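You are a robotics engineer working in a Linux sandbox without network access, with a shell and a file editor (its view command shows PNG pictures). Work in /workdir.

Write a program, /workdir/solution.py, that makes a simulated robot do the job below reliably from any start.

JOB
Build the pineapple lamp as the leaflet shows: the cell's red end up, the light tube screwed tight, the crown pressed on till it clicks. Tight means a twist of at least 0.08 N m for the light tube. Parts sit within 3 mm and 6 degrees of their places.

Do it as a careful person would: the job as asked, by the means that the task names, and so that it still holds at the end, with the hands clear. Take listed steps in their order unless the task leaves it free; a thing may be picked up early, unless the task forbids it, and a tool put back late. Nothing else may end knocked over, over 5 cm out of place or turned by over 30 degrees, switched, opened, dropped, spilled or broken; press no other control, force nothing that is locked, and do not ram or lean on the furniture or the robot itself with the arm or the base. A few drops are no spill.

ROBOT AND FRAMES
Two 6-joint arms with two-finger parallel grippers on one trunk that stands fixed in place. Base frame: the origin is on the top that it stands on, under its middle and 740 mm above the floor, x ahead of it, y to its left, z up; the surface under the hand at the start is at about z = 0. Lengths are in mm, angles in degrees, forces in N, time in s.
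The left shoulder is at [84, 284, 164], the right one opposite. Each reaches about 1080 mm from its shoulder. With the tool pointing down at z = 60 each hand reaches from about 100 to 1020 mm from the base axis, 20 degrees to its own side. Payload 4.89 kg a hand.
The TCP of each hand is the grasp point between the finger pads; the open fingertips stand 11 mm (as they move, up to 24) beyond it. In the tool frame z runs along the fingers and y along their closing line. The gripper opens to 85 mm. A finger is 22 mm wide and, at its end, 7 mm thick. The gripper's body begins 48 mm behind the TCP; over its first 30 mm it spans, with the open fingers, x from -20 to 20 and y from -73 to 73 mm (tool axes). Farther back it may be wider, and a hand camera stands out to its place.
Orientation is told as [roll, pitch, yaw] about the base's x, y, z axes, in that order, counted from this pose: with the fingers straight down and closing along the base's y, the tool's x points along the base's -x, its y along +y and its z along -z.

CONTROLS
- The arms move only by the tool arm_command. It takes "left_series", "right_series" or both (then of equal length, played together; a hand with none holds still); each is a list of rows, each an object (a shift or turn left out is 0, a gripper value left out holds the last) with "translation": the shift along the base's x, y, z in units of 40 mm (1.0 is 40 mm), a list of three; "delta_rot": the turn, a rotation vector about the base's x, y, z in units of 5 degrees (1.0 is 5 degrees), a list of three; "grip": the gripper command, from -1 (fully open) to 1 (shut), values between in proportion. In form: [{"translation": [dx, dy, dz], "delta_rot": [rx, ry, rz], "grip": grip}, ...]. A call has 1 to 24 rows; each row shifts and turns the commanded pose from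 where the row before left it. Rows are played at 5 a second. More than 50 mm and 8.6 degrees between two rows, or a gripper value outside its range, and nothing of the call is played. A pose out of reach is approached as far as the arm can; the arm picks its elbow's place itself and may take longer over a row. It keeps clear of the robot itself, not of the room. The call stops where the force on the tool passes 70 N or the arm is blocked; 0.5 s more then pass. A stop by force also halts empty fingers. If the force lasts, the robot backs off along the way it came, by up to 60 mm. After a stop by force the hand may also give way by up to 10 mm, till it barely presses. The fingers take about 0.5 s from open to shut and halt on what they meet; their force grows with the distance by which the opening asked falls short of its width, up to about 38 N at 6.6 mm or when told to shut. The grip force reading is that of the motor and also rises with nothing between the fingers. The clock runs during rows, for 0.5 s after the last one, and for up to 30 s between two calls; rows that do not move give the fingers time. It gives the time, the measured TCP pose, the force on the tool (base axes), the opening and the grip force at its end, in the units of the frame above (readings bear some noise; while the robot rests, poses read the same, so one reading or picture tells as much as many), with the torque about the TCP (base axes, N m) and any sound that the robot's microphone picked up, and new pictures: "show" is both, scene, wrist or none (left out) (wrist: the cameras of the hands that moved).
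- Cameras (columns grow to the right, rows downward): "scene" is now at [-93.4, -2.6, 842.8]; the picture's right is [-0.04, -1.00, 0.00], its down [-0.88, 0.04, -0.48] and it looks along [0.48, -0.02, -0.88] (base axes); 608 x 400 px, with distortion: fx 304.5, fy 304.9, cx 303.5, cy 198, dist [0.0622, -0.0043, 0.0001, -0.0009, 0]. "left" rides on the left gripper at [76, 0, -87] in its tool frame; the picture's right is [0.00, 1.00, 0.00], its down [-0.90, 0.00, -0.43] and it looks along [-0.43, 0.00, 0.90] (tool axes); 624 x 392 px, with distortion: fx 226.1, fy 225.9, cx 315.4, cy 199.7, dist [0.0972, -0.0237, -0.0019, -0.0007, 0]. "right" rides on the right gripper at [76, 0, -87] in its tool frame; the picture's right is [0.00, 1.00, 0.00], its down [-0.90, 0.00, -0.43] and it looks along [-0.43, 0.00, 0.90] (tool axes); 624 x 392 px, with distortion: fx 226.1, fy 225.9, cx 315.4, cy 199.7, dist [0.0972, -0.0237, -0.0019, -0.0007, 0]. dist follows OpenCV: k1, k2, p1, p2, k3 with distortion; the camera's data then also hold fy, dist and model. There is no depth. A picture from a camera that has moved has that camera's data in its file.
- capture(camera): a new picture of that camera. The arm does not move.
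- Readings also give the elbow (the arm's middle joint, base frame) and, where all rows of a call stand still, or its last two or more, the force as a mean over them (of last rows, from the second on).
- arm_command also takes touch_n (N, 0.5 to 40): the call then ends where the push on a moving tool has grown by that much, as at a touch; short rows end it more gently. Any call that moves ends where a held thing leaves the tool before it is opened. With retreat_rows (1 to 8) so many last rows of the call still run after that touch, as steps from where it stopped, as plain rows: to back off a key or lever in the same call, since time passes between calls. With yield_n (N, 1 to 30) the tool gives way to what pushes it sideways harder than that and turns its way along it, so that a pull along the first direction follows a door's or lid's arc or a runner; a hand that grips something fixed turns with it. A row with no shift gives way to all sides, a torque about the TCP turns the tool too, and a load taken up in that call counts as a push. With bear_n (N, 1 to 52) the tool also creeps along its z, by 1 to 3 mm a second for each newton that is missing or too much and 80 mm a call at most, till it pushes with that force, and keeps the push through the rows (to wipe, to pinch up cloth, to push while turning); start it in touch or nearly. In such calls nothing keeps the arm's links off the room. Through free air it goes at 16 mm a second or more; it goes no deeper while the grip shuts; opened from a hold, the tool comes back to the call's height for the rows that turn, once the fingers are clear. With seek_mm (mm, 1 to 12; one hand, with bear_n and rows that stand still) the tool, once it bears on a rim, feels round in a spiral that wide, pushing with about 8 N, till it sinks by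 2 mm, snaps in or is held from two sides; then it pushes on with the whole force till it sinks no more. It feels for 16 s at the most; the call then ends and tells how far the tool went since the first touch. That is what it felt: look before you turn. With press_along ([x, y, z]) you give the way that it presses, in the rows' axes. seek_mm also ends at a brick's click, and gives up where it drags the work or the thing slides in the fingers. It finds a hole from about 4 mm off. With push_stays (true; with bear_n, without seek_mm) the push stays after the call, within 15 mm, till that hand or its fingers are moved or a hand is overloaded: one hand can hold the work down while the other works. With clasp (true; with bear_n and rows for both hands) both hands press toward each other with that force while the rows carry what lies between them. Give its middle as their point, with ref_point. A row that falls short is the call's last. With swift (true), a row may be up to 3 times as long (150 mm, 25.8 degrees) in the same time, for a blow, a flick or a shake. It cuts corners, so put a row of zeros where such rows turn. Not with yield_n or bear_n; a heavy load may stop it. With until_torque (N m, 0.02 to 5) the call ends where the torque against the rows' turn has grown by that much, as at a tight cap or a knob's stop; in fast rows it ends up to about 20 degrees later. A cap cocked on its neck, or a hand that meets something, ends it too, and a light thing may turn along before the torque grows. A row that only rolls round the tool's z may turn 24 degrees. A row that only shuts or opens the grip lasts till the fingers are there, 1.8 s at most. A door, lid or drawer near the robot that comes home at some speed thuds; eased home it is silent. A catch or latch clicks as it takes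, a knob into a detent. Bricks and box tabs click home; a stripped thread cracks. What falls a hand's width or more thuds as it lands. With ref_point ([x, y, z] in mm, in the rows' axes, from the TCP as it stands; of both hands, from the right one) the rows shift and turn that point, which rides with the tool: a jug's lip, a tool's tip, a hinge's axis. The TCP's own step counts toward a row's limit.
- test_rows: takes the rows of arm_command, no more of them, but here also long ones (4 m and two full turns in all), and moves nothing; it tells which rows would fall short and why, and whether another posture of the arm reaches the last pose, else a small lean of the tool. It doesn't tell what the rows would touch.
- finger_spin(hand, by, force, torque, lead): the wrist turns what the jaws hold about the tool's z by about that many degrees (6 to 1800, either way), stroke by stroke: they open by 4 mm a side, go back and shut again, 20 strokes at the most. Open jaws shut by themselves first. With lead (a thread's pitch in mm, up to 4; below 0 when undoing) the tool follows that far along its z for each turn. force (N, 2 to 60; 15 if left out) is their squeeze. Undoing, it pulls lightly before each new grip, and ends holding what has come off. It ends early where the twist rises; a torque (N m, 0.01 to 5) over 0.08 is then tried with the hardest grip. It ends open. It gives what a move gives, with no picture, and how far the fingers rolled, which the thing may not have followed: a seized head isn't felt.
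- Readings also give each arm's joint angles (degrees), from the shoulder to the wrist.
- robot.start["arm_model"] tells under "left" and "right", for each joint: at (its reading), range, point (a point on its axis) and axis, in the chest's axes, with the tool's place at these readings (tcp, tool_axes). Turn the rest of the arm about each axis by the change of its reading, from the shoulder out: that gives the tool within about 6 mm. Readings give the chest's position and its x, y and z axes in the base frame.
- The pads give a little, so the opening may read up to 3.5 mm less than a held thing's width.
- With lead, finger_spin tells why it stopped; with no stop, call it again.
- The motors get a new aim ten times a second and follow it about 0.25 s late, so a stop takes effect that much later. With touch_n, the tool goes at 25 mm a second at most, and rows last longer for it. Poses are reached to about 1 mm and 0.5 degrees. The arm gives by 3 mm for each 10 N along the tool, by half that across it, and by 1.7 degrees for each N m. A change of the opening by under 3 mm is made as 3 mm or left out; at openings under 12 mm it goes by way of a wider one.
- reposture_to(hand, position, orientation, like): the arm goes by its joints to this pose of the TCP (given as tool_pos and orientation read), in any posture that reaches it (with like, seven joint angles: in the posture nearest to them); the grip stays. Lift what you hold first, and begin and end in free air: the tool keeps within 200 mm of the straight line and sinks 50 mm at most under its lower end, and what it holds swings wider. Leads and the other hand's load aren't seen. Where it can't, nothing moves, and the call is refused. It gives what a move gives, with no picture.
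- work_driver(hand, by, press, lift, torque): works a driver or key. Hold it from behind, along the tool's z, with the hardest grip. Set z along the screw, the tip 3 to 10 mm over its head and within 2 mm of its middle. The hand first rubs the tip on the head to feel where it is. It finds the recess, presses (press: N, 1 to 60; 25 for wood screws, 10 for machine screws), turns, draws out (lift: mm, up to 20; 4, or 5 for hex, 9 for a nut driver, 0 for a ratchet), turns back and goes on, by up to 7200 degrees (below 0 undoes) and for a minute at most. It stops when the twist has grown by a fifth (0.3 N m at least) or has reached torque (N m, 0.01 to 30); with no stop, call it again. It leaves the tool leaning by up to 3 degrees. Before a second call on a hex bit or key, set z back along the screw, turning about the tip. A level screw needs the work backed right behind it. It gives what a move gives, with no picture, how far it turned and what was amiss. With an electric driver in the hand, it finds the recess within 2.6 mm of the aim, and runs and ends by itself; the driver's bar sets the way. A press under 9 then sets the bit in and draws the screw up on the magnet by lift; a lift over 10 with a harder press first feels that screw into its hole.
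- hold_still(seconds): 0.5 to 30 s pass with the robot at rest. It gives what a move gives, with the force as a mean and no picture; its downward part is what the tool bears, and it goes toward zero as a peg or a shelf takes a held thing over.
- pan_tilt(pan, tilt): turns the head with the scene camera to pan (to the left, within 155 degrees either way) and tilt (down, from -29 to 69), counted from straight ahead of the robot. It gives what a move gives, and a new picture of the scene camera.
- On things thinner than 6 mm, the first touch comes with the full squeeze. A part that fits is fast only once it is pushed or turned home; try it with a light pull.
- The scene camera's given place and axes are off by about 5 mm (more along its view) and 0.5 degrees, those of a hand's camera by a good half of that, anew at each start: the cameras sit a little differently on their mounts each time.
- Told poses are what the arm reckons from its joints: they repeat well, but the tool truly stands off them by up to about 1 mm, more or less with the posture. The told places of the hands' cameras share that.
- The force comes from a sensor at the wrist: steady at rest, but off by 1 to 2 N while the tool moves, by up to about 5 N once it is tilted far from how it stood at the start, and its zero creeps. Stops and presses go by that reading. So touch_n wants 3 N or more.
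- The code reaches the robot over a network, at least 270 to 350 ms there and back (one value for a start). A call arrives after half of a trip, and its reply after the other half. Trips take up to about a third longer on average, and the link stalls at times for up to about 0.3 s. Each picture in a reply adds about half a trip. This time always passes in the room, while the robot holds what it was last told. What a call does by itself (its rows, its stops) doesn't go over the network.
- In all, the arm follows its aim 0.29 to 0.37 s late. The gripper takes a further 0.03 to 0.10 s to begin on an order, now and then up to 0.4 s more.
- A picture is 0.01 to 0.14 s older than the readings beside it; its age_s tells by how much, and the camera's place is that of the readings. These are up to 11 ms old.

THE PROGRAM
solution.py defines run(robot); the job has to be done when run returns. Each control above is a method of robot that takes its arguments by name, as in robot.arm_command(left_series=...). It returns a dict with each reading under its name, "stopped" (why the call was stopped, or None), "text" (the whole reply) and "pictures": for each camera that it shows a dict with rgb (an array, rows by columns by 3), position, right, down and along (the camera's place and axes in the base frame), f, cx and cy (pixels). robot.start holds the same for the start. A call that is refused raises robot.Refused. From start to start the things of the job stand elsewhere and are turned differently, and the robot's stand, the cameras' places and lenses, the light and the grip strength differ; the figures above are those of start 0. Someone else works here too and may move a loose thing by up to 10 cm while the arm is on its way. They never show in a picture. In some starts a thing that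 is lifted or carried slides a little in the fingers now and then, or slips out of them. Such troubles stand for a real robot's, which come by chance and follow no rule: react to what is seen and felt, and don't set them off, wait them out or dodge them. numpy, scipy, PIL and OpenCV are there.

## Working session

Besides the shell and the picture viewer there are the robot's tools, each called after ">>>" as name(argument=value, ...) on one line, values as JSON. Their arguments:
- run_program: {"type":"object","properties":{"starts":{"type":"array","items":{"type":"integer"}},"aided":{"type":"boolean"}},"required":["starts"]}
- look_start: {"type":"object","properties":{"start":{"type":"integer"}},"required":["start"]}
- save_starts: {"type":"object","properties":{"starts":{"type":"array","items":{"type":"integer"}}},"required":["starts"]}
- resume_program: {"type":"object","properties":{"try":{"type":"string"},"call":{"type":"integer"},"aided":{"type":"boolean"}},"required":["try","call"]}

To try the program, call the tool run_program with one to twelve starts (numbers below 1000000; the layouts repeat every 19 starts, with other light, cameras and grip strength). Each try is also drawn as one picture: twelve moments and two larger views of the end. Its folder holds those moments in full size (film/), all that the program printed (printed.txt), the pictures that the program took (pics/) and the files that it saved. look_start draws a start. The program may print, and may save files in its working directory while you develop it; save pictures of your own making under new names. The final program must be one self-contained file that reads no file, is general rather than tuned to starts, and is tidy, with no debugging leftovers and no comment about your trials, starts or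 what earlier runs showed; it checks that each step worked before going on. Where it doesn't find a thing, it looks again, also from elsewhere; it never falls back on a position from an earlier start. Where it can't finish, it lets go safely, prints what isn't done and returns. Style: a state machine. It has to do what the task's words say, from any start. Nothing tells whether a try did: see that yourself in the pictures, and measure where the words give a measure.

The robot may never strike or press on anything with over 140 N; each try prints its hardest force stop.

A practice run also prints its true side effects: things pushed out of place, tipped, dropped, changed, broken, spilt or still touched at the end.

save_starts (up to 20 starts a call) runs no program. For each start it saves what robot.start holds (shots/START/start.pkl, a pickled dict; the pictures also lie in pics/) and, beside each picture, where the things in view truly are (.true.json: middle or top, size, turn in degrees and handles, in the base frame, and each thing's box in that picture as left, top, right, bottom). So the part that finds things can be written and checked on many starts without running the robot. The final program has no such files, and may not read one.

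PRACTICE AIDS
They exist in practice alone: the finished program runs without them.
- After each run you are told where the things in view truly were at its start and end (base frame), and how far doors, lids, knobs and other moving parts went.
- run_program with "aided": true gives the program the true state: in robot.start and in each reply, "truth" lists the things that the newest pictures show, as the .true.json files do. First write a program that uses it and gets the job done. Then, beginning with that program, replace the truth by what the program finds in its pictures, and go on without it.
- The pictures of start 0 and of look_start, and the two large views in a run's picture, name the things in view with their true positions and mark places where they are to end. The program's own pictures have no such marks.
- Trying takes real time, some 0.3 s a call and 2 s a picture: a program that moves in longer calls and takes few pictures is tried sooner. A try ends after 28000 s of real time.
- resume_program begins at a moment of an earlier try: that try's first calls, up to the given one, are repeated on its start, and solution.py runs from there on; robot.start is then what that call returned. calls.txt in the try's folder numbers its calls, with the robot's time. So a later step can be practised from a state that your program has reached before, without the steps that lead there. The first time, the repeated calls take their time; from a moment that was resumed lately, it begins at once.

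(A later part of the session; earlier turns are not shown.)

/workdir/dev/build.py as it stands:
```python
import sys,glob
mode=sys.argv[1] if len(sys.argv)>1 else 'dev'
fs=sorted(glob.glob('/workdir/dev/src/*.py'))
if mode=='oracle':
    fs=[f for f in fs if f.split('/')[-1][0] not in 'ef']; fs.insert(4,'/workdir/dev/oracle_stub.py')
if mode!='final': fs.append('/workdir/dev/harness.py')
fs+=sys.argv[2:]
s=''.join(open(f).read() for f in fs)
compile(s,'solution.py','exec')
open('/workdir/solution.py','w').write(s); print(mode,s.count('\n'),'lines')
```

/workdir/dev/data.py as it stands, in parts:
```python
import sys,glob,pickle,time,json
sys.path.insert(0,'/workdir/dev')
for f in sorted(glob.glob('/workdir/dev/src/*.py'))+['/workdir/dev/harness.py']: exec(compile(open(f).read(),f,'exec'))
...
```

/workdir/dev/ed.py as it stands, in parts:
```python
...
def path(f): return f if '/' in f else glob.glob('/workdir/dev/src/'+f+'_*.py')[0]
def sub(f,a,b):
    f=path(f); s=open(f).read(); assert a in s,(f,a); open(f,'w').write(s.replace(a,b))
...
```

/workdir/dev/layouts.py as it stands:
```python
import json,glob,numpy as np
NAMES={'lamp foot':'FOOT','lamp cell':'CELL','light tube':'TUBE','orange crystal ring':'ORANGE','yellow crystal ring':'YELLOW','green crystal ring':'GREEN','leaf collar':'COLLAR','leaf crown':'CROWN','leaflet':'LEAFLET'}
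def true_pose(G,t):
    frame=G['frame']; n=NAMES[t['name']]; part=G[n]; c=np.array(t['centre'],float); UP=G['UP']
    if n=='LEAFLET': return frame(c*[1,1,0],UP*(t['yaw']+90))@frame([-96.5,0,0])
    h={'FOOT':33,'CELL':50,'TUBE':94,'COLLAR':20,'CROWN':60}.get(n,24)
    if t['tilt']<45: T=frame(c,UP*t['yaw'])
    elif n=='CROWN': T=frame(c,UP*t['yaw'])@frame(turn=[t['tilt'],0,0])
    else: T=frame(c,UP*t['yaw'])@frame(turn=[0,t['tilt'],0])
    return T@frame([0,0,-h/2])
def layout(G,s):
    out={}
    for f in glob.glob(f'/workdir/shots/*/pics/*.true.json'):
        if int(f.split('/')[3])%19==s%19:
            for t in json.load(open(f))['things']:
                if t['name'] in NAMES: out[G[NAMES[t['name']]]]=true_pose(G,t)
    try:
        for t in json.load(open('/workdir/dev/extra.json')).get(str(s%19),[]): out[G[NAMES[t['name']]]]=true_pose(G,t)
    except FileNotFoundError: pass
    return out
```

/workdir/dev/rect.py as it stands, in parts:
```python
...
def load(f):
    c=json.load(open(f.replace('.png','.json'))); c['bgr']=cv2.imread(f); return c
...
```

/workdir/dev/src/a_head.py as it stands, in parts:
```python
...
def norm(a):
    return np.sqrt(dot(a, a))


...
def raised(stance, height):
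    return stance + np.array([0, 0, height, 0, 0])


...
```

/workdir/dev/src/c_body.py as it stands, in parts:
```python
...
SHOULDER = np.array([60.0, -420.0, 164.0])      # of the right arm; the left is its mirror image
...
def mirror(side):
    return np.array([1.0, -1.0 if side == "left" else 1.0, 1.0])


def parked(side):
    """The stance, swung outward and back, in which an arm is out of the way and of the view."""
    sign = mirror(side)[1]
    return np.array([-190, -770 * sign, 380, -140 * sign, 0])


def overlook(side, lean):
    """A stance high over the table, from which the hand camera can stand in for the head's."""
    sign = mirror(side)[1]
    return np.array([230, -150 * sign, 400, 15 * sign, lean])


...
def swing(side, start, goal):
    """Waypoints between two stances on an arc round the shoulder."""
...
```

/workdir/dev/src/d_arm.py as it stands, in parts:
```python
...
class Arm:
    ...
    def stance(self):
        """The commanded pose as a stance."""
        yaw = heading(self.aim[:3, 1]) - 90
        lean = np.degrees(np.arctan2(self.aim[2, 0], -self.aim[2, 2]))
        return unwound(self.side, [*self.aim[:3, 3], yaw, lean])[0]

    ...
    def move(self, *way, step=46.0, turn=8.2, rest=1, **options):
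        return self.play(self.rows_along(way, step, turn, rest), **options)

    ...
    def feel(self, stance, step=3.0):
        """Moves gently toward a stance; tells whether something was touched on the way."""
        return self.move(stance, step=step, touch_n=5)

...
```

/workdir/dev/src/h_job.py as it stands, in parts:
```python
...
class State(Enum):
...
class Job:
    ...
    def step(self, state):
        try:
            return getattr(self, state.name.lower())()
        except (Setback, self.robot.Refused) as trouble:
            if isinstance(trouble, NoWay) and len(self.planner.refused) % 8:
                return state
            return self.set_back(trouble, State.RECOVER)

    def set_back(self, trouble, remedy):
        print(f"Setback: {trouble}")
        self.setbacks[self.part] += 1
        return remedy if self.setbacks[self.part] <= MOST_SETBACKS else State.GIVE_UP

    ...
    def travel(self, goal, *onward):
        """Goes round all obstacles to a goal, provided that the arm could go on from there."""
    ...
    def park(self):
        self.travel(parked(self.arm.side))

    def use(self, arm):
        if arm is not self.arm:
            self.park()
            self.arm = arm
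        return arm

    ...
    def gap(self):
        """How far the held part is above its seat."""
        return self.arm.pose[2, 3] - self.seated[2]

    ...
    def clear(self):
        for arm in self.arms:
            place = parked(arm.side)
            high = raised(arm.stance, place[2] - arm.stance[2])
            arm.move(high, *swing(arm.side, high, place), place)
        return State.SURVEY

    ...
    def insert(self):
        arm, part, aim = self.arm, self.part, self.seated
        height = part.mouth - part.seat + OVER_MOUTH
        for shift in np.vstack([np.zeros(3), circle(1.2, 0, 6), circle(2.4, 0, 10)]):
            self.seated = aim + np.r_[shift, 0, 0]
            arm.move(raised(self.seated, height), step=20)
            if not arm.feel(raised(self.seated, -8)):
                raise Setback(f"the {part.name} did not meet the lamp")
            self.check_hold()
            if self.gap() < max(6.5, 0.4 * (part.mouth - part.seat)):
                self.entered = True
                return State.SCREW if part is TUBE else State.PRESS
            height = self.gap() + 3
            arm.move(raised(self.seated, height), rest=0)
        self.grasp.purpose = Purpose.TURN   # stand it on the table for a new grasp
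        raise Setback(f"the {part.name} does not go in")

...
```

View /workdir/runs/018_start30/film.png

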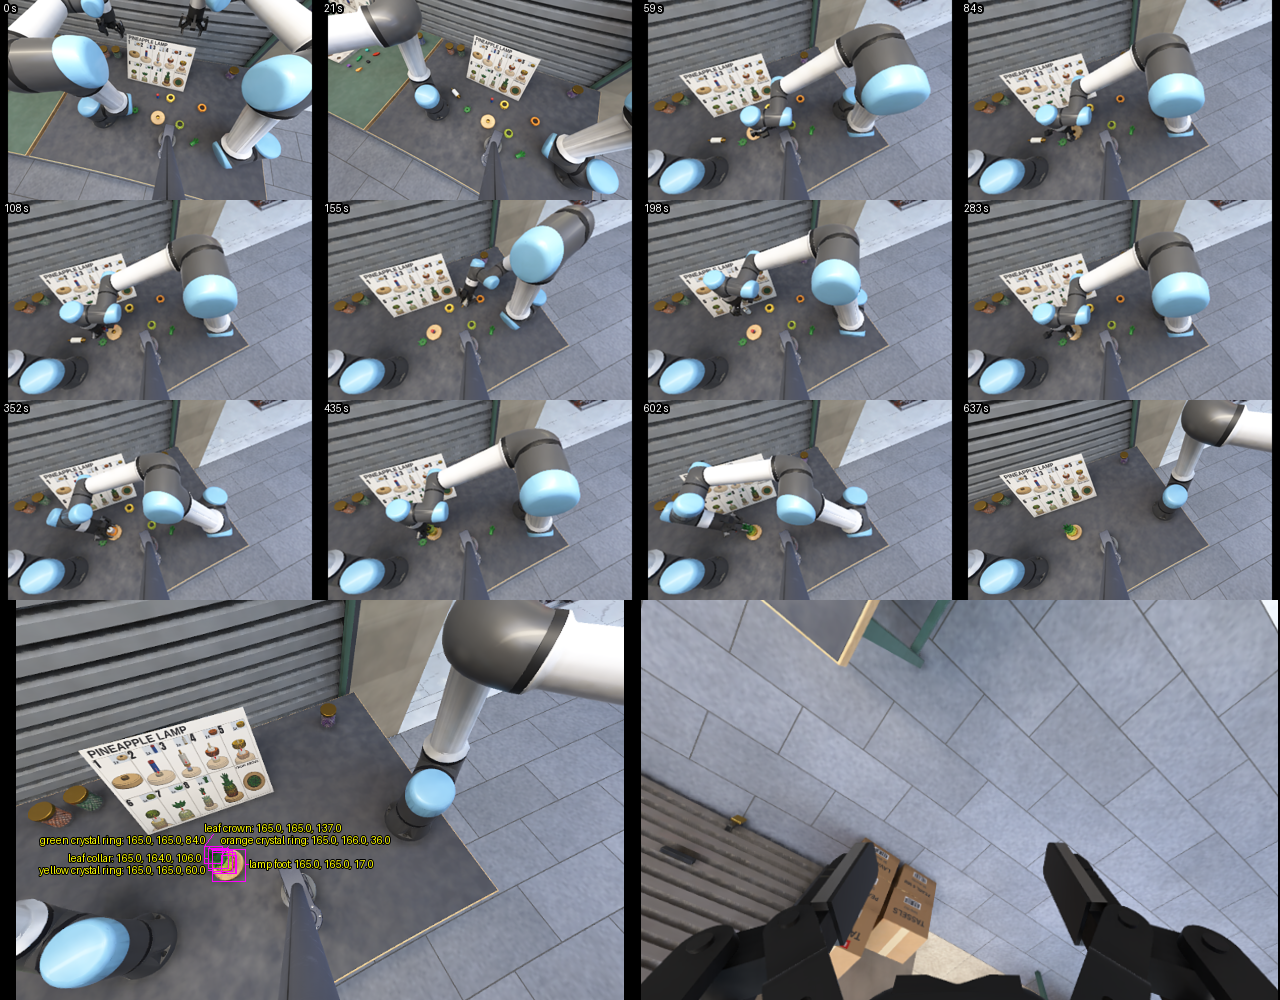

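```bash
cd /workdir && grep -n 'foot\|^==\|grasp\|mount' runs/018_start30/log.txt | cut -c1-200 | head -70; python - <<'E'
import pickle,glob,numpy as np
for s in range(0,40):
    try: d=pickle.load(open(f'/workdir/shots/{s}/start.pkl','rb'))
    except Exception as e: continue
    import json
    t=json.load(open(glob.glob(f'/workdir/shots/{s}/pics/*scene*.true.json')[0]))
    t=t if isinstance(t,list) else t.get('things',t)
    lf=[x['centre'] for x in t if x['name']=='leaflet']
    print(s,d['left_tool_pos'],d['left_orientation'],d['right_tool_pos'],d['right_orientation'],lf)
E
```

```text
1:== CLEAR cell cpu 1
6:== RECOVER cell cpu 1
10:== SURVEY cell cpu 1
23:   update 8 leaflet [359. 159.] ['green ring [110.4 -60.8  12. ] t0 h0', 'lamp foot [121.7  83.3  12. ] t0 h0', 'light tube [215.  377.1  15. ] t90 h65', 'leaf collar [139.2 242.1   9.1] t0 h0', 'l
24:== CALIBRATE cell cpu 6
32:   update 4 leaflet [369. 154.] ['lamp foot [168.  167.1  12. ] t0 h0', 'leaf crown [  22.4 -166.9   14.8] t84 h-44']
45:   mount 6 [1.28 0.27 3.2 ] [-0.08  0.01  0.02] [166.03 163.84]
46:== FIND cell cpu 14
50:== PICK cell cpu 16
51:   grasp right FIT [269. 118.  54.  60.   0.] 0
60:== ALIGN cell cpu 17
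64:   locate lamp foot [165.8 163.9  12. ] t0 h0
65:== INSERT cell cpu 17
69:== PRESS cell cpu 17
75:== RELEASE cell cpu 17
78:== VERIFY cell cpu 17
82:   locate lamp foot [166.4 164.9  12. ] t0 h0
84:== FIND light tube cpu 18
88:== PICK light tube cpu 18
89:   grasp right SHIFT [221. 380.  28.  89. -35.] -35
98:== SET_DOWN light tube cpu 19
107:== FIND light tube cpu 20
112:== PICK light tube cpu 21
113:   grasp right TURN [264. -74.  27. 120.  45.] -45
122:== SET_DOWN light tube cpu 22
131:== FIND light tube cpu 24
136:== PICK light tube cpu 25
137:   grasp right FIT [309. 160.  65.  60.   0.] 0
146:== ALIGN light tube cpu 27
150:   locate lamp foot [165.7 164.1  12. ] t0 h0
151:== INSERT light tube cpu 28
155:== SCREW light tube cpu 28
183:   142 t295 r n24 until_torque=0.08 [165.0, 163.6, 86.6] [-0.1, -0.3, 115.7] F [0.1, -0.3, 0.9] T [0.07, -0.02, -0.09] o 29.9 49.2  stopped in row 9 (right hand): the torque grew by the amount ask
192:== RELEASE light tube cpu 28
195:== VERIFY light tube cpu 28
199:   locate lamp foot [165.1 165.   12. ] t0 h0
201:== FIND orange ring cpu 28
205:== PICK orange ring cpu 29
206:   grasp right FIT [ 256. -185.   27.   15.   35.] 35
215:== ALIGN orange ring cpu 30
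219:   locate lamp foot [164.9 164.6  12. ] t0 h0
220:== INSERT orange ring cpu 31
225:== PRESS orange ring cpu 31
231:== RELEASE orange ring cpu 31
234:== VERIFY orange ring cpu 31
238:   locate lamp foot [165.8 166.   12. ] t0 h0
240:== FIND yellow ring cpu 31
244:== PICK yellow ring cpu 31
245:   grasp right FIT [278.  29.  25.  45.   0.] 0
254:== ALIGN yellow ring cpu 32
258:   locate lamp foot [165.2 165.3  12. ] t0 h0
259:== INSERT yellow ring cpu 32
264:== PRESS yellow ring cpu 32
270:== RELEASE yellow ring cpu 32
273:== VERIFY yellow ring cpu 32
277:   locate lamp foot [165.7 166.   12. ] t0 h0
279:== FIND green ring cpu 33
283:== PICK green ring cpu 33
284:   grasp right FIT [111. -61.  23. 105.   0.] 0
293:== ALIGN green ring cpu 34
297:   locate lamp foot [165.1 165.4  12. ] t0 h0
298:== INSERT green ring cpu 35
322:== PRESS green ring cpu 35
328:== RELEASE green ring cpu 35
331:== VERIFY green ring cpu 35
335:   locate lamp foot [165.4 166.   12. ] t0 h0
337:== FIND leaf collar cpu 35
341:== PICK leaf collar cpu 36
342:   grasp right FIT [141. 243.  26. 151.   0.] 0
351:== ALIGN leaf collar cpu 37
0 [568.0, 372.9, 340.5] [0.0, 0.0, 0.0] [546.7, -126.4, 256.4] [0.0, 0.0, 0.0] [[603.0, 151.0, 133.0]]
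1 [513.6, 381.8, 305.4] [0.0, 0.0, -0.1] [546.1, -127.4, 274.3] [0.0, 0.0, -0.1] [[632.0, 85.0, 133.0]]
2 [489.3, 509.6, 310.3] [0.0, 0.0, -0.2] [560.5, -26.8, 323.6] [0.0, 0.0, 0.0] [[527.0, 179.0, 133.0]]
3 [639.2, 280.6, 251.0] [-0.1, 0.0, 0.0] [543.4, -292.1, 296.8] [0.0, 0.0, 0.0] [[532.0, 88.0, 133.0]]
4 [492.4, 360.4, 304.4] [0.0, 0.1, 0.0] [586.1, -177.0, 326.9] [0.0, 0.0, 0.0] [[622.0, 95.0, 133.0]]
5 [641.1, 90.4, 251.1] [0.0, 0.0, 0.1] [503.1, -447.3, 310.6] [0.0, 0.0, 0.0] [[558.0, -3.0, 133.0]]
6 [557.8, 228.4, 306.1] [0.0, 0.0, 0.0] [591.9, -168.7, 318.1] [0.0, 0.0, 0.0] [[616.0, 38.0, 133.0]]
7 [558.2, 510.0, 303.7] [0.0, 0.0, 0.0] [474.5, 6.9, 257.6] [0.0, 0.0, 0.0] [[554.0, 223.0, 133.0]]
8 [535.4, 264.2, 247.8] [0.0, 0.0, 0.0] [609.0, -253.9, 331.0] [0.1, 0.1, 0.0] [[637.0, 84.0, 133.0]]
9 [639.3, 277.5, 309.6] [0.0, 0.0, 0.0] [539.8, -154.2, 307.3] [0.0, 0.0, 0.0] [[608.0, 97.0, 133.0]]
10 [488.4, 565.2, 250.4] [0.0, 0.0, 0.0] [387.9, 24.6, 252.4] [0.0, 0.0, 0.0] [[443.0, -38.0, 133.0]]
11 [551.8, 560.7, 305.3] [0.0, 0.0, 0.0] [474.7, 9.4, 264.4] [0.0, -0.1, 0.0] [[456.0, 155.0, 133.0]]
12 [531.5, 180.2, 261.8] [-0.1, 0.1, 0.0] [544.4, -239.7, 269.1] [0.0, 0.0, 0.0] [[630.0, -35.0, 133.0]]
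13 [556.0, 221.5, 280.3] [0.0, -0.1, 0.0] [560.8, -212.4, 351.7] [-0.1, 0.1, -0.1] [[525.0, -36.0, 133.0]]
14 [609.5, 340.1, 246.4] [0.0, 0.0, 0.0] [540.0, -151.0, 307.7] [0.1, 0.0, 0.0] [[634.0, -40.0, 133.0]]
15 [366.5, 548.4, 266.3] [0.0, 0.0, 0.0] [385.4, 53.2, 313.2] [0.1, -0.1, -0.1] [[608.0, 150.0, 133.0]]
16 [549.4, 114.1, 346.0] [0.0, 0.0, 0.0] [521.3, -320.3, 324.1] [0.0, 0.0, 0.0] [[552.0, -26.0, 133.0]]
17 [472.5, 474.5, 287.9] [0.0, 0.0, 0.0] [559.6, -33.3, 250.6] [0.0, 0.0, 0.0] [[600.0, 206.0, 133.0]]
18 [526.0, 365.3, 346.3] [0.0, 0.0, 0.0] [551.2, -102.2, 314.7] [0.0, 0.0, 0.0] [[427.0, 16.0, 133.0]]
19 [660.7, 362.3, 311.2] [0.0, 0.0, 0.0] [555.4, -79.1, 313.9] [0.1, 0.0, 0.0] [[603.0, 151.0, 133.0]]
20 [648.1, 467.1, 264.3] [0.1, 0.0, -0.2] [549.7, -111.0, 256.6] [0.0, 0.0, 0.0] [[632.0, 85.0, 133.0]]
21 [497.9, 365.4, 349.7] [0.0, 0.0, 0.0] [552.2, -98.7, 293.5] [0.1, 0.0, 0.0] [[527.0, 179.0, 133.0]]
23 [619.8, 377.7, 313.0] [0.0, 0.0, 0.0] [587.7, -200.0, 313.0] [0.0, 0.0, 0.0] [[622.0, 95.0, 133.0]]
25 [488.0, 276.3, 350.9] [0.1, 0.1, -0.1] [595.6, -304.4, 308.5] [0.0, -0.1, -0.1] [[616.0, 38.0, 133.0]]
27 [645.1, 352.4, 318.8] [-0.1, 0.0, 0.0] [506.0, -241.6, 318.0] [0.0, 0.0, 0.0] [[637.0, 84.0, 133.0]]
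28 [556.0, 305.1, 246.9] [-0.1, 0.1, 0.0] [582.5, -255.2, 312.5] [0.0, 0.0, 0.0] [[608.0, 97.0, 133.0]]
29 [432.1, 477.0, 339.3] [0.0, 0.0, 0.0] [467.4, 83.0, 345.9] [0.0, 0.0, 0.0] [[443.0, -38.0, 133.0]]
30 [498.7, 433.2, 259.7] [0.0, 0.0, 0.0] [560.9, -11.6, 302.9] [0.0, 0.0, 0.0] [[456.0, 155.0, 133.0]]
31 [513.9, 225.4, 352.3] [0.0, 0.0, 0.0] [575.6, -241.5, 261.7] [0.1, 0.1, -0.1] [[630.0, -35.0, 133.0]]
32 [551.8, 254.8, 290.5] [0.0, 0.0, -0.1] [508.6, -236.7, 261.0] [0.0, 0.0, 0.0] [[525.0, -36.0, 133.0]]
33 [699.7, 381.3, 252.3] [0.2, -0.1, -0.1] [546.9, -121.5, 335.8] [-0.1, 0.0, 0.1] [[634.0, -40.0, 133.0]]
34 [479.9, 572.9, 249.8] [0.0, 0.0, 0.0] [386.8, 39.9, 335.1] [0.1, -0.1, -0.1] [[608.0, 150.0, 133.0]]
35 [533.8, 173.0, 323.6] [0.0, 0.0, 0.0] [522.9, -366.6, 242.9] [0.0, 0.0, 0.0] [[552.0, -26.0, 133.0]]
36 [544.4, 503.3, 272.4] [0.2, -0.1, 0.0] [474.6, 10.8, 326.7] [0.0, 0.0, 0.0] [[600.0, 206.0, 133.0]]
38 [637.5, 371.1, 304.9] [0.0, 0.0, 0.0] [541.3, -145.8, 289.1] [0.0, 0.0, 0.0] [[603.0, 151.0, 133.0]]
39 [480.6, 443.2, 300.9] [0.0, 0.1, 0.0] [549.6, -112.5, 340.5] [0.0, 0.0, 0.0] [[632.0, 85.0, 133.0]]
```

```bash
cd /workdir && grep -n -B14 -A30 '!!' runs/018_start100/log.txt | cut -c1-230; echo; grep -n -B14 -A24 '!!' runs/018_start101/log.txt | cut -c1-230
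```

```text
245-== FIND green ring cpu 26
246-   179 t352 r n7 [238.7, -165.0, 115.4] [0.0, -0.1, 30.2] F [0.3, 0.3, -0.5] T [-0.04, 0.05, -0.03] o 85.1 0.0  
247-   view 27 right
248-   update 2 leaflet [468.   9.] []
249-== PICK green ring cpu 27
250-   grasp right FIT [ 240. -165.   23.   30.    0.] 0
251-   181 t355 r n1 [238.8, -164.9, 115.4] [-0.1, -0.1, 30.2] F [0.3, 0.5, -0.5] T [-0.06, 0.05, -0.02] o 69.1 0.0  
252-   183 t357 r n2 [239.6, -164.9, 88.5] [-0.1, -0.1, 30.2] F [0.7, -0.2, 0.1] T [0.03, 0.09, 0.0] o 69.1 0.0  
253-   view 28 right
254-   update 2 leaflet [468.   9.] []
255-   185 t359 r n1 [239.1, -165.5, 68.7] [-0.1, -0.1, 29.8] F [0.5, 0.7, 0.4] T [-0.09, 0.07, -0.03] o 69.1 0.1  
256-   186 t362 r n11 touch_n=5 [239.5, -165.1, 22.9] [-0.1, 0.0, 29.7] F [0.4, -0.2, 0.6] T [0.04, 0.05, 0.0] o 69.1 0.0  
257-   187 t364 r n1 [239.4, -165.2, 23.1] [-0.1, 0.0, 29.7] F [0.3, 0.6, 0.4] T [-0.05, 0.04, -0.01] o 53.8 38.9  
258-   188 t366 r n4 [239.5, -165.7, 88.9] [-0.1, 0.0, 29.7] F [0.8, -0.5, -0.5] T [0.08, 0.1, -0.01] o 17.3 3.9  stopped in row 4 (right hand): the held thing left the tool; the commanded pose is now the measured one
259:!! the right arm stopped: stopped in row 4 (right hand): the held thing left the tool; the commanded pose is now the measured one
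260-== RECOVER green ring cpu 28
261-   189 t368 r n3 [239.5, -165.7, 88.9] [-0.1, 0.0, 29.7] F [0.5, -0.3, -0.3] T [0.05, 0.06, -0.02] o 0.0 31.1  
262-   190 t369 r n1 [239.5, -165.7, 88.8] [-0.1, 0.0, 29.7] F [0.4, -0.2, -0.5] T [0.03, 0.04, -0.01] o 69.4 0.0  
263-   191 t372 r n10 [239.7, -165.8, 219.9] [-0.1, 0.0, 29.7] F [0.3, -0.1, -0.7] T [0.04, 0.04, -0.02] o 69.4 0.1  
264-== SURVEY green ring cpu 28
265-   193 t379 r n24 [-146.5, -752.5, 380.0] [-0.1, 0.0, -132.5] F [0.2, -0.4, -0.4] T [0.08, 0.03, -0.01] o 69.4 0.0  
266-   194 t381 r n2 [-189.8, -770.0, 380.2] [-0.1, 0.0, -140.2] F [0.5, -0.1, -0.5] T [0.03, 0.07, -0.02] o 69.4 0.1  
267-   view 29 None
268-   update 4 leaflet [480.  -6.] ['green ring [ 236. -167.   12.] t0 h0', 'lamp foot [190.7  82.4  12. ] t0 h0', 'leaf collar [366.8 197.8   9.1] t0 h0', 'leaf crown [ 398.3 -203.9   14.8] t84 h106']
269-== FIND green ring cpu 29
270-   197 t390 r n24 [265.3, -232.3, 163.3] [0.0, 0.0, 17.6] F [-0.3, -0.6, -0.3] T [0.1, -0.05, 0.0] o 69.4 0.0  
271-   198 t392 r n3 [235.7, -168.2, 115.3] [0.2, 0.1, 30.0] F [0.7, -0.8, 0.0] T [0.13, 0.09, 0.01] o 69.4 0.1  
272-   199 t394 r n1 [235.8, -168.2, 115.3] [0.2, 0.1, 30.0] F [0.2, -0.8, 0.1] T [0.13, 0.03, 0.0] o 85.1 0.0  
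273-   view 30 right
274-   update 2 leaflet [480.  -6.] ['green ring [ 225.4 -160.9   12. ] t0 h0', 'lamp foot [179.1  90.8  12. ] t0 h0']
275-== PICK green ring cpu 30
276-   grasp right FIT [ 225. -161.   23.   30.    0.] 0
277-   201 t396 r n1 [235.8, -168.2, 115.3] [0.2, 0.1, 30.0] F [0.4, -0.7, 0.0] T [0.1, 0.05, 0.0] o 69.1 0.0  
278-   203 t398 r n2 [225.6, -161.4, 88.9] [0.2, 0.1, 30.0] F [0.3, -0.7, 0.0] T [0.12, 0.05, 0.01] o 69.1 0.1  
279-   view 31 right
280-   update 2 leaflet [480.  -6.] []
281-   205 t400 r n1 [225.6, -161.6, 69.0] [0.1, 0.0, 30.0] F [-0.3, -0.4, 0.5] T [0.06, -0.04, -0.01] o 69.1 0.0  
282-   206 t403 r n11 touch_n=5 [225.8, -161.3, 23.1] [0.0, -0.1, 30.0] F [0.2, -0.6, 0.0] T [0.09, 0.01, 0.01] o 69.1 0.2  
283-   207 t405 r n1 [225.8, -161.3, 23.2] [0.0, -0.1, 30.0] F [0.5, -0.2, -0.1] T [0.06, 0.06, -0.02] o 53.8 39.6  
284-   208 t407 r n4 [225.4, -161.6, 88.9] [0.0, -0.1, 30.0] F [0.6, -0.2, -0.9] T [0.04, 0.09, -0.03] o 53.8 39.2  
285-== ALIGN green ring cpu 30
286-   210 t410 r n10 [196.6, 121.8, 155.3] [-0.1, -0.2, 60.0] F [-0.2, -0.6, 0.0] T [0.09, -0.04, 0.0] o 53.8 38.9  
287-   view 32 right
288-   in_hand green ring [ 0.12  0.   23.2 ] slip [-0.02  0.    0.  ] -0.1 0.73
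289-   locate lamp foot [179.3  86.8  12. ] t0 h0

231-   on_lamp orange ring -0.8 0.33
232-== FIND yellow ring cpu 27
233-   173 t337 r n6 [300.3, -134.3, 115.9] [0.2, 0.0, 29.9] F [1.2, 0.5, 0.1] T [-0.06, 0.15, 0.02] o 85.2 0.0  
234-   view 25 right
235-   update 4 leaflet [524.  34.] []
236-== PICK yellow ring cpu 28
237-   grasp right FIT [ 301. -136.   25.   60.    0.] 0
238-   175 t340 r n1 [300.4, -134.3, 115.8] [0.1, 0.0, 29.9] F [1.1, 0.2, 0.0] T [-0.03, 0.14, 0.03] o 72.3 0.1  
239-   177 t342 r n5 [301.2, -136.3, 91.3] [0.1, 0.2, 59.9] F [-0.3, -0.9, 1.2] T [0.13, -0.06, 0.02] o 72.3 0.0  
240-   view 26 right
241-   update 4 leaflet [524.  34.] []
242-   179 t345 r n1 [301.7, -136.3, 70.7] [0.1, 0.2, 59.8] F [-0.1, -0.4, 1.0] T [0.05, -0.04, 0.02] o 72.3 0.1  
243-   180 t348 r n11 touch_n=5 [301.3, -136.3, 24.7] [0.1, 0.1, 59.8] F [0.9, 0.2, 1.5] T [-0.02, 0.09, 0.03] o 72.3 0.1  
244-   181 t349 r n1 [301.3, -136.3, 24.7] [0.1, 0.1, 59.8] F [0.9, 0.0, 1.4] T [0.0, 0.11, 0.04] o 0.0 34.6  
245:!! the yellow ring is not between the pads
246-== RECOVER yellow ring cpu 29
247-   182 t351 r n3 [301.3, -136.3, 24.7] [0.1, 0.1, 59.8] F [0.9, 0.2, 1.5] T [-0.04, 0.1, 0.03] o 0.0 34.4  
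248-   183 t352 r n1 [301.3, -136.3, 24.7] [0.1, 0.1, 59.8] F [0.9, 0.1, 1.5] T [-0.01, 0.1, 0.03] o 72.3 0.0  
249-   184 t356 r n12 [301.3, -136.0, 175.0] [0.1, 0.1, 59.8] F [0.6, -0.3, 0.1] T [0.05, 0.08, -0.01] o 72.3 0.1  
250-== SURVEY yellow ring cpu 29
251-   186 t363 r n24 [-57.7, -766.2, 380.0] [-0.1, -0.1, -118.2] F [0.1, 0.2, 0.6] T [-0.03, 0.0, 0.0] o 72.3 0.1  
252-   187 t365 r n4 [-190.1, -769.7, 380.4] [-0.1, -0.2, -140.0] F [1.2, 0.7, 0.0] T [-0.07, 0.16, 0.01] o 72.0 0.0  
253-   view 27 None
254-   update 5 leaflet [540.  37.] ['green ring [266.3 -55.5  12. ] t0 h0', 'yellow ring [ 213.2 -175.8   12. ] t0 h0', 'lamp foot [311.   75.3  12. ] t0 h0', 'leaf crown [ 110.2 -254.5   14.8] t84 h72']
255-== FIND yellow ring cpu 30
256-   190 t375 r n24 [245.6, -237.0, 163.4] [-0.2, 0.2, 17.6] F [1.0, -0.3, 0.6] T [0.05, 0.11, 0.01] o 72.3 0.1  
257-   191 t376 r n3 [213.2, -175.3, 115.2] [0.0, 0.2, 30.1] F [1.4, 0.0, 1.0] T [0.01, 0.17, 0.02] o 72.0 0.1  
258-   192 t378 r n1 [213.2, -175.3, 115.2] [0.0, 0.2, 30.1] F [1.2, 0.2, 1.2] T [-0.03, 0.15, 0.02] o 85.2 0.0  
259-   view 28 right
260-   update 4 leaflet [540.  37.] ['green ring [263.5 -49.7  12. ] t0 h0', 'leaf collar [425.9   2.7   9.1] t0 h0', 'leaf crown [ 110.1 -248.2   14.8] t84 h70']
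261-== PICK yellow ring cpu 32
262-   grasp right FIT [ 211. -171.   25.   30.    0.] 0
263-   194 t381 r n1 [213.3, -175.3, 115.2] [0.0, 0.2, 30.1] F [1.2, 0.2, 1.1] T [-0.04, 0.14, 0.02] o 72.0 0.0  
264-   196 t383 r n2 [210.8, -170.6, 91.1] [0.0, 0.2, 30.1] F [0.2, -0.2, 1.3] T [0.04, 0.02, 0.03] o 72.0 0.1  
265-   view 29 right
266-   update 3 leaflet [540.  37.] []
267-   198 t386 r n1 [211.1, -170.3, 71.0] [0.0, 0.3, 30.1] F [0.1, 0.2, 0.6] T [-0.03, -0.01, 0.03] o 72.0 0.1  
268-   199 t389 r n11 touch_n=5 [211.2, -170.1, 24.9] [0.0, 0.2, 30.1] F [0.8, 0.0, 1.1] T [0.0, 0.09, 0.02] o 72.0 0.0  
269-   200 t391 r n1 [211.2, -170.1, 25.1] [0.0, 0.2, 30.0] F [0.7, 0.2, 0.8] T [-0.04, 0.1, 0.01] o 57.3 46.4  
```

```bash
cd /workdir/dev && cat ed.py && cat > /tmp/e1.py <<'E'
import sys; sys.path.insert(0,'/workdir/dev')
from ed import *
sub('c','''def overlook(side, lean):''','''def aside(side):
    """A stance that frees most of the head camera's view but keeps a held part low over the table."""
    return np.array([300, -380 * mirror(side)[1], 160, 0, 0])


def drawn_in(side, stance):
    """The stance moved so near to the shoulder that the arm can swing round without meeting a wall."""
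    shoulder = (SHOULDER * mirror(side))[:2]
    return np.r_[shoulder + (stance[:2] - shoulder) * 380 / norm(stance[:2] - shoulder), stance[2:]]


def overlook(side, lean):''')
sub('h','''            high = raised(arm.stance, place[2] - arm.stance[2])
            arm.move(high, *swing(arm.side, high, place), place)''','''            high = raised(arm.stance, place[2] - arm.stance[2])
            near = drawn_in(arm.side, high)
            arm.move(high, near, *swing(arm.side, near, place), place)''')
sub('h','''            return self.set_back(trouble, State.RECOVER)''','''            return self.set_back(trouble, state if state is State.CLEAR else State.RECOVER)''')
sub('h','''        self.park()
        for pan in (0, 25, -25):''','''        self.travel(aside(self.arm.side) if self.grasp else parked(self.arm.side))
        for pan in (0, 25, -25):''')
sub('h','''            if not arm.feel(raised(self.seated, -8)):''','''            if not arm.feel(raised(self.seated, -8)) or self.gap() < -5:''')
E
python /tmp/e1.py && python build.py dev && cd .. && grep -h -A1 'touch_n' runs/018_*/log.txt | grep gap | awk '{print $2}' | sort -n | tr '\n' ' '; cat dev/data.py
```

```text
import glob
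def path(f): return f if '/' in f else glob.glob('/workdir/dev/src/'+f+'_*.py')[0]
def sub(f,a,b):
    f=path(f); s=open(f).read(); assert a in s,(f,a); open(f,'w').write(s.replace(a,b))
def cut(f,a,b,new):
    f=path(f); s=open(f).read(); i=s.index(a); j=s.index(b,i) if b else len(s); open(f,'w').write(s[:i]+new+s[j:])
dev 1663 lines
-0.4 -0.4 -0.3 -0.3 -0.2 -0.2 -0.2 -0.1 -0.1 -0.0 -0.0 -0.0 0.0 0.1 0.1 0.2 0.3 0.5 0.7 0.8 1.4 1.5 1.6 1.9 5.6 5.6 6.5 8.0 8.1 9.3 9.5 19.2 19.6 19.8 20.1 20.1 20.1 20.2 20.6 import sys,glob,pickle,time,json
sys.path.insert(0,'/workdir/dev')
for f in sorted(glob.glob('/workdir/dev/src/*.py'))+['/workdir/dev/harness.py']: exec(compile(open(f).read(),f,'exec'))
import layouts
def records(g):
    for f in sorted(f for x in g.split(',') for f in glob.glob('/workdir/runs/'+x+'/v*.pkl')):
        d=pickle.load(open(f,'rb')); d['run']=f.split('/')[-2]; yield d
def part_of(n): return next(p for p in PARTS if p.name==n)
def truths(d): return {globals()[NAMES[k]]:true_pose(t) for k,t in d['truth'].items() if k in NAMES}
def view_of(d,mount=np.eye(4)):
    return View(d['picture'],np.vstack([arm_balls(s,a[0],a[2]) for s,a in d['arms'].items()]),mount)
def shot(s):
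    class R: start=pickle.load(open(f'/workdir/shots/{s}/start.pkl','rb'))
    arms=[Arm(R,x) for x in('left','right')]
    return R.start,np.vstack([arm_balls(a.side,a.stance,a.opening) for a in arms]),layouts.layout(globals(),s)
SHOTS=sorted(int(f.split('/')[-1]) for f in glob.glob('/workdir/shots/*'))
def montage(ims,cols,f='/workdir/v/m.png'):
    ims=list(ims)
    while len(ims)%cols: ims.append(ims[0]*0)
    cv2.imwrite(f,np.vstack([np.hstack(ims[i:i+cols]) for i in range(0,len(ims),cols)]))
def on_table(pose): return lambda n: frame(pose[:3,3]+[n[0],n[1],0],UP*n[2])@frame(-pose[:3,3])@pose
def draw(v,part,pose,cover=None,size=300,label='',edges=True,pad=1.3):
    px=v.project(apply(pose,part.points)); c=(px.min(0)+px.max(0))/2; h=max(np.ptp(px,axis=0).max()*pad/2,12); k=size/(2*h)
    M=np.array([[-k,0,size/2+k*c[0]],[0,-k,size/2+k*c[1]]])
    im=cv2.warpAffine(v.rgb,M,(size,size),flags=cv2.INTER_CUBIC); im=np.ascontiguousarray((255*np.clip(im/2.6,0,1)**.75).astype(np.uint8)[...,::-1])
    def pts(p,col):
        for q in p@M[:,:2].T+M[:,2]: cv2.circle(im,tuple(np.round(q*16).astype(int).tolist()),16,col,-1,cv2.LINE_AA,4)
    for col,p,o in v.outline(part,pose):
        if len(p): pts(v.project(apply(pose,p)),(255,0,255))
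    if edges: pts(v.edges(part,pose,v.cover({}) if cover is None else cover,3)[:,3:5],(255,255,0))
    cv2.putText(im,label,(2,11),0,.38,(0,255,255),1)
    return im
```

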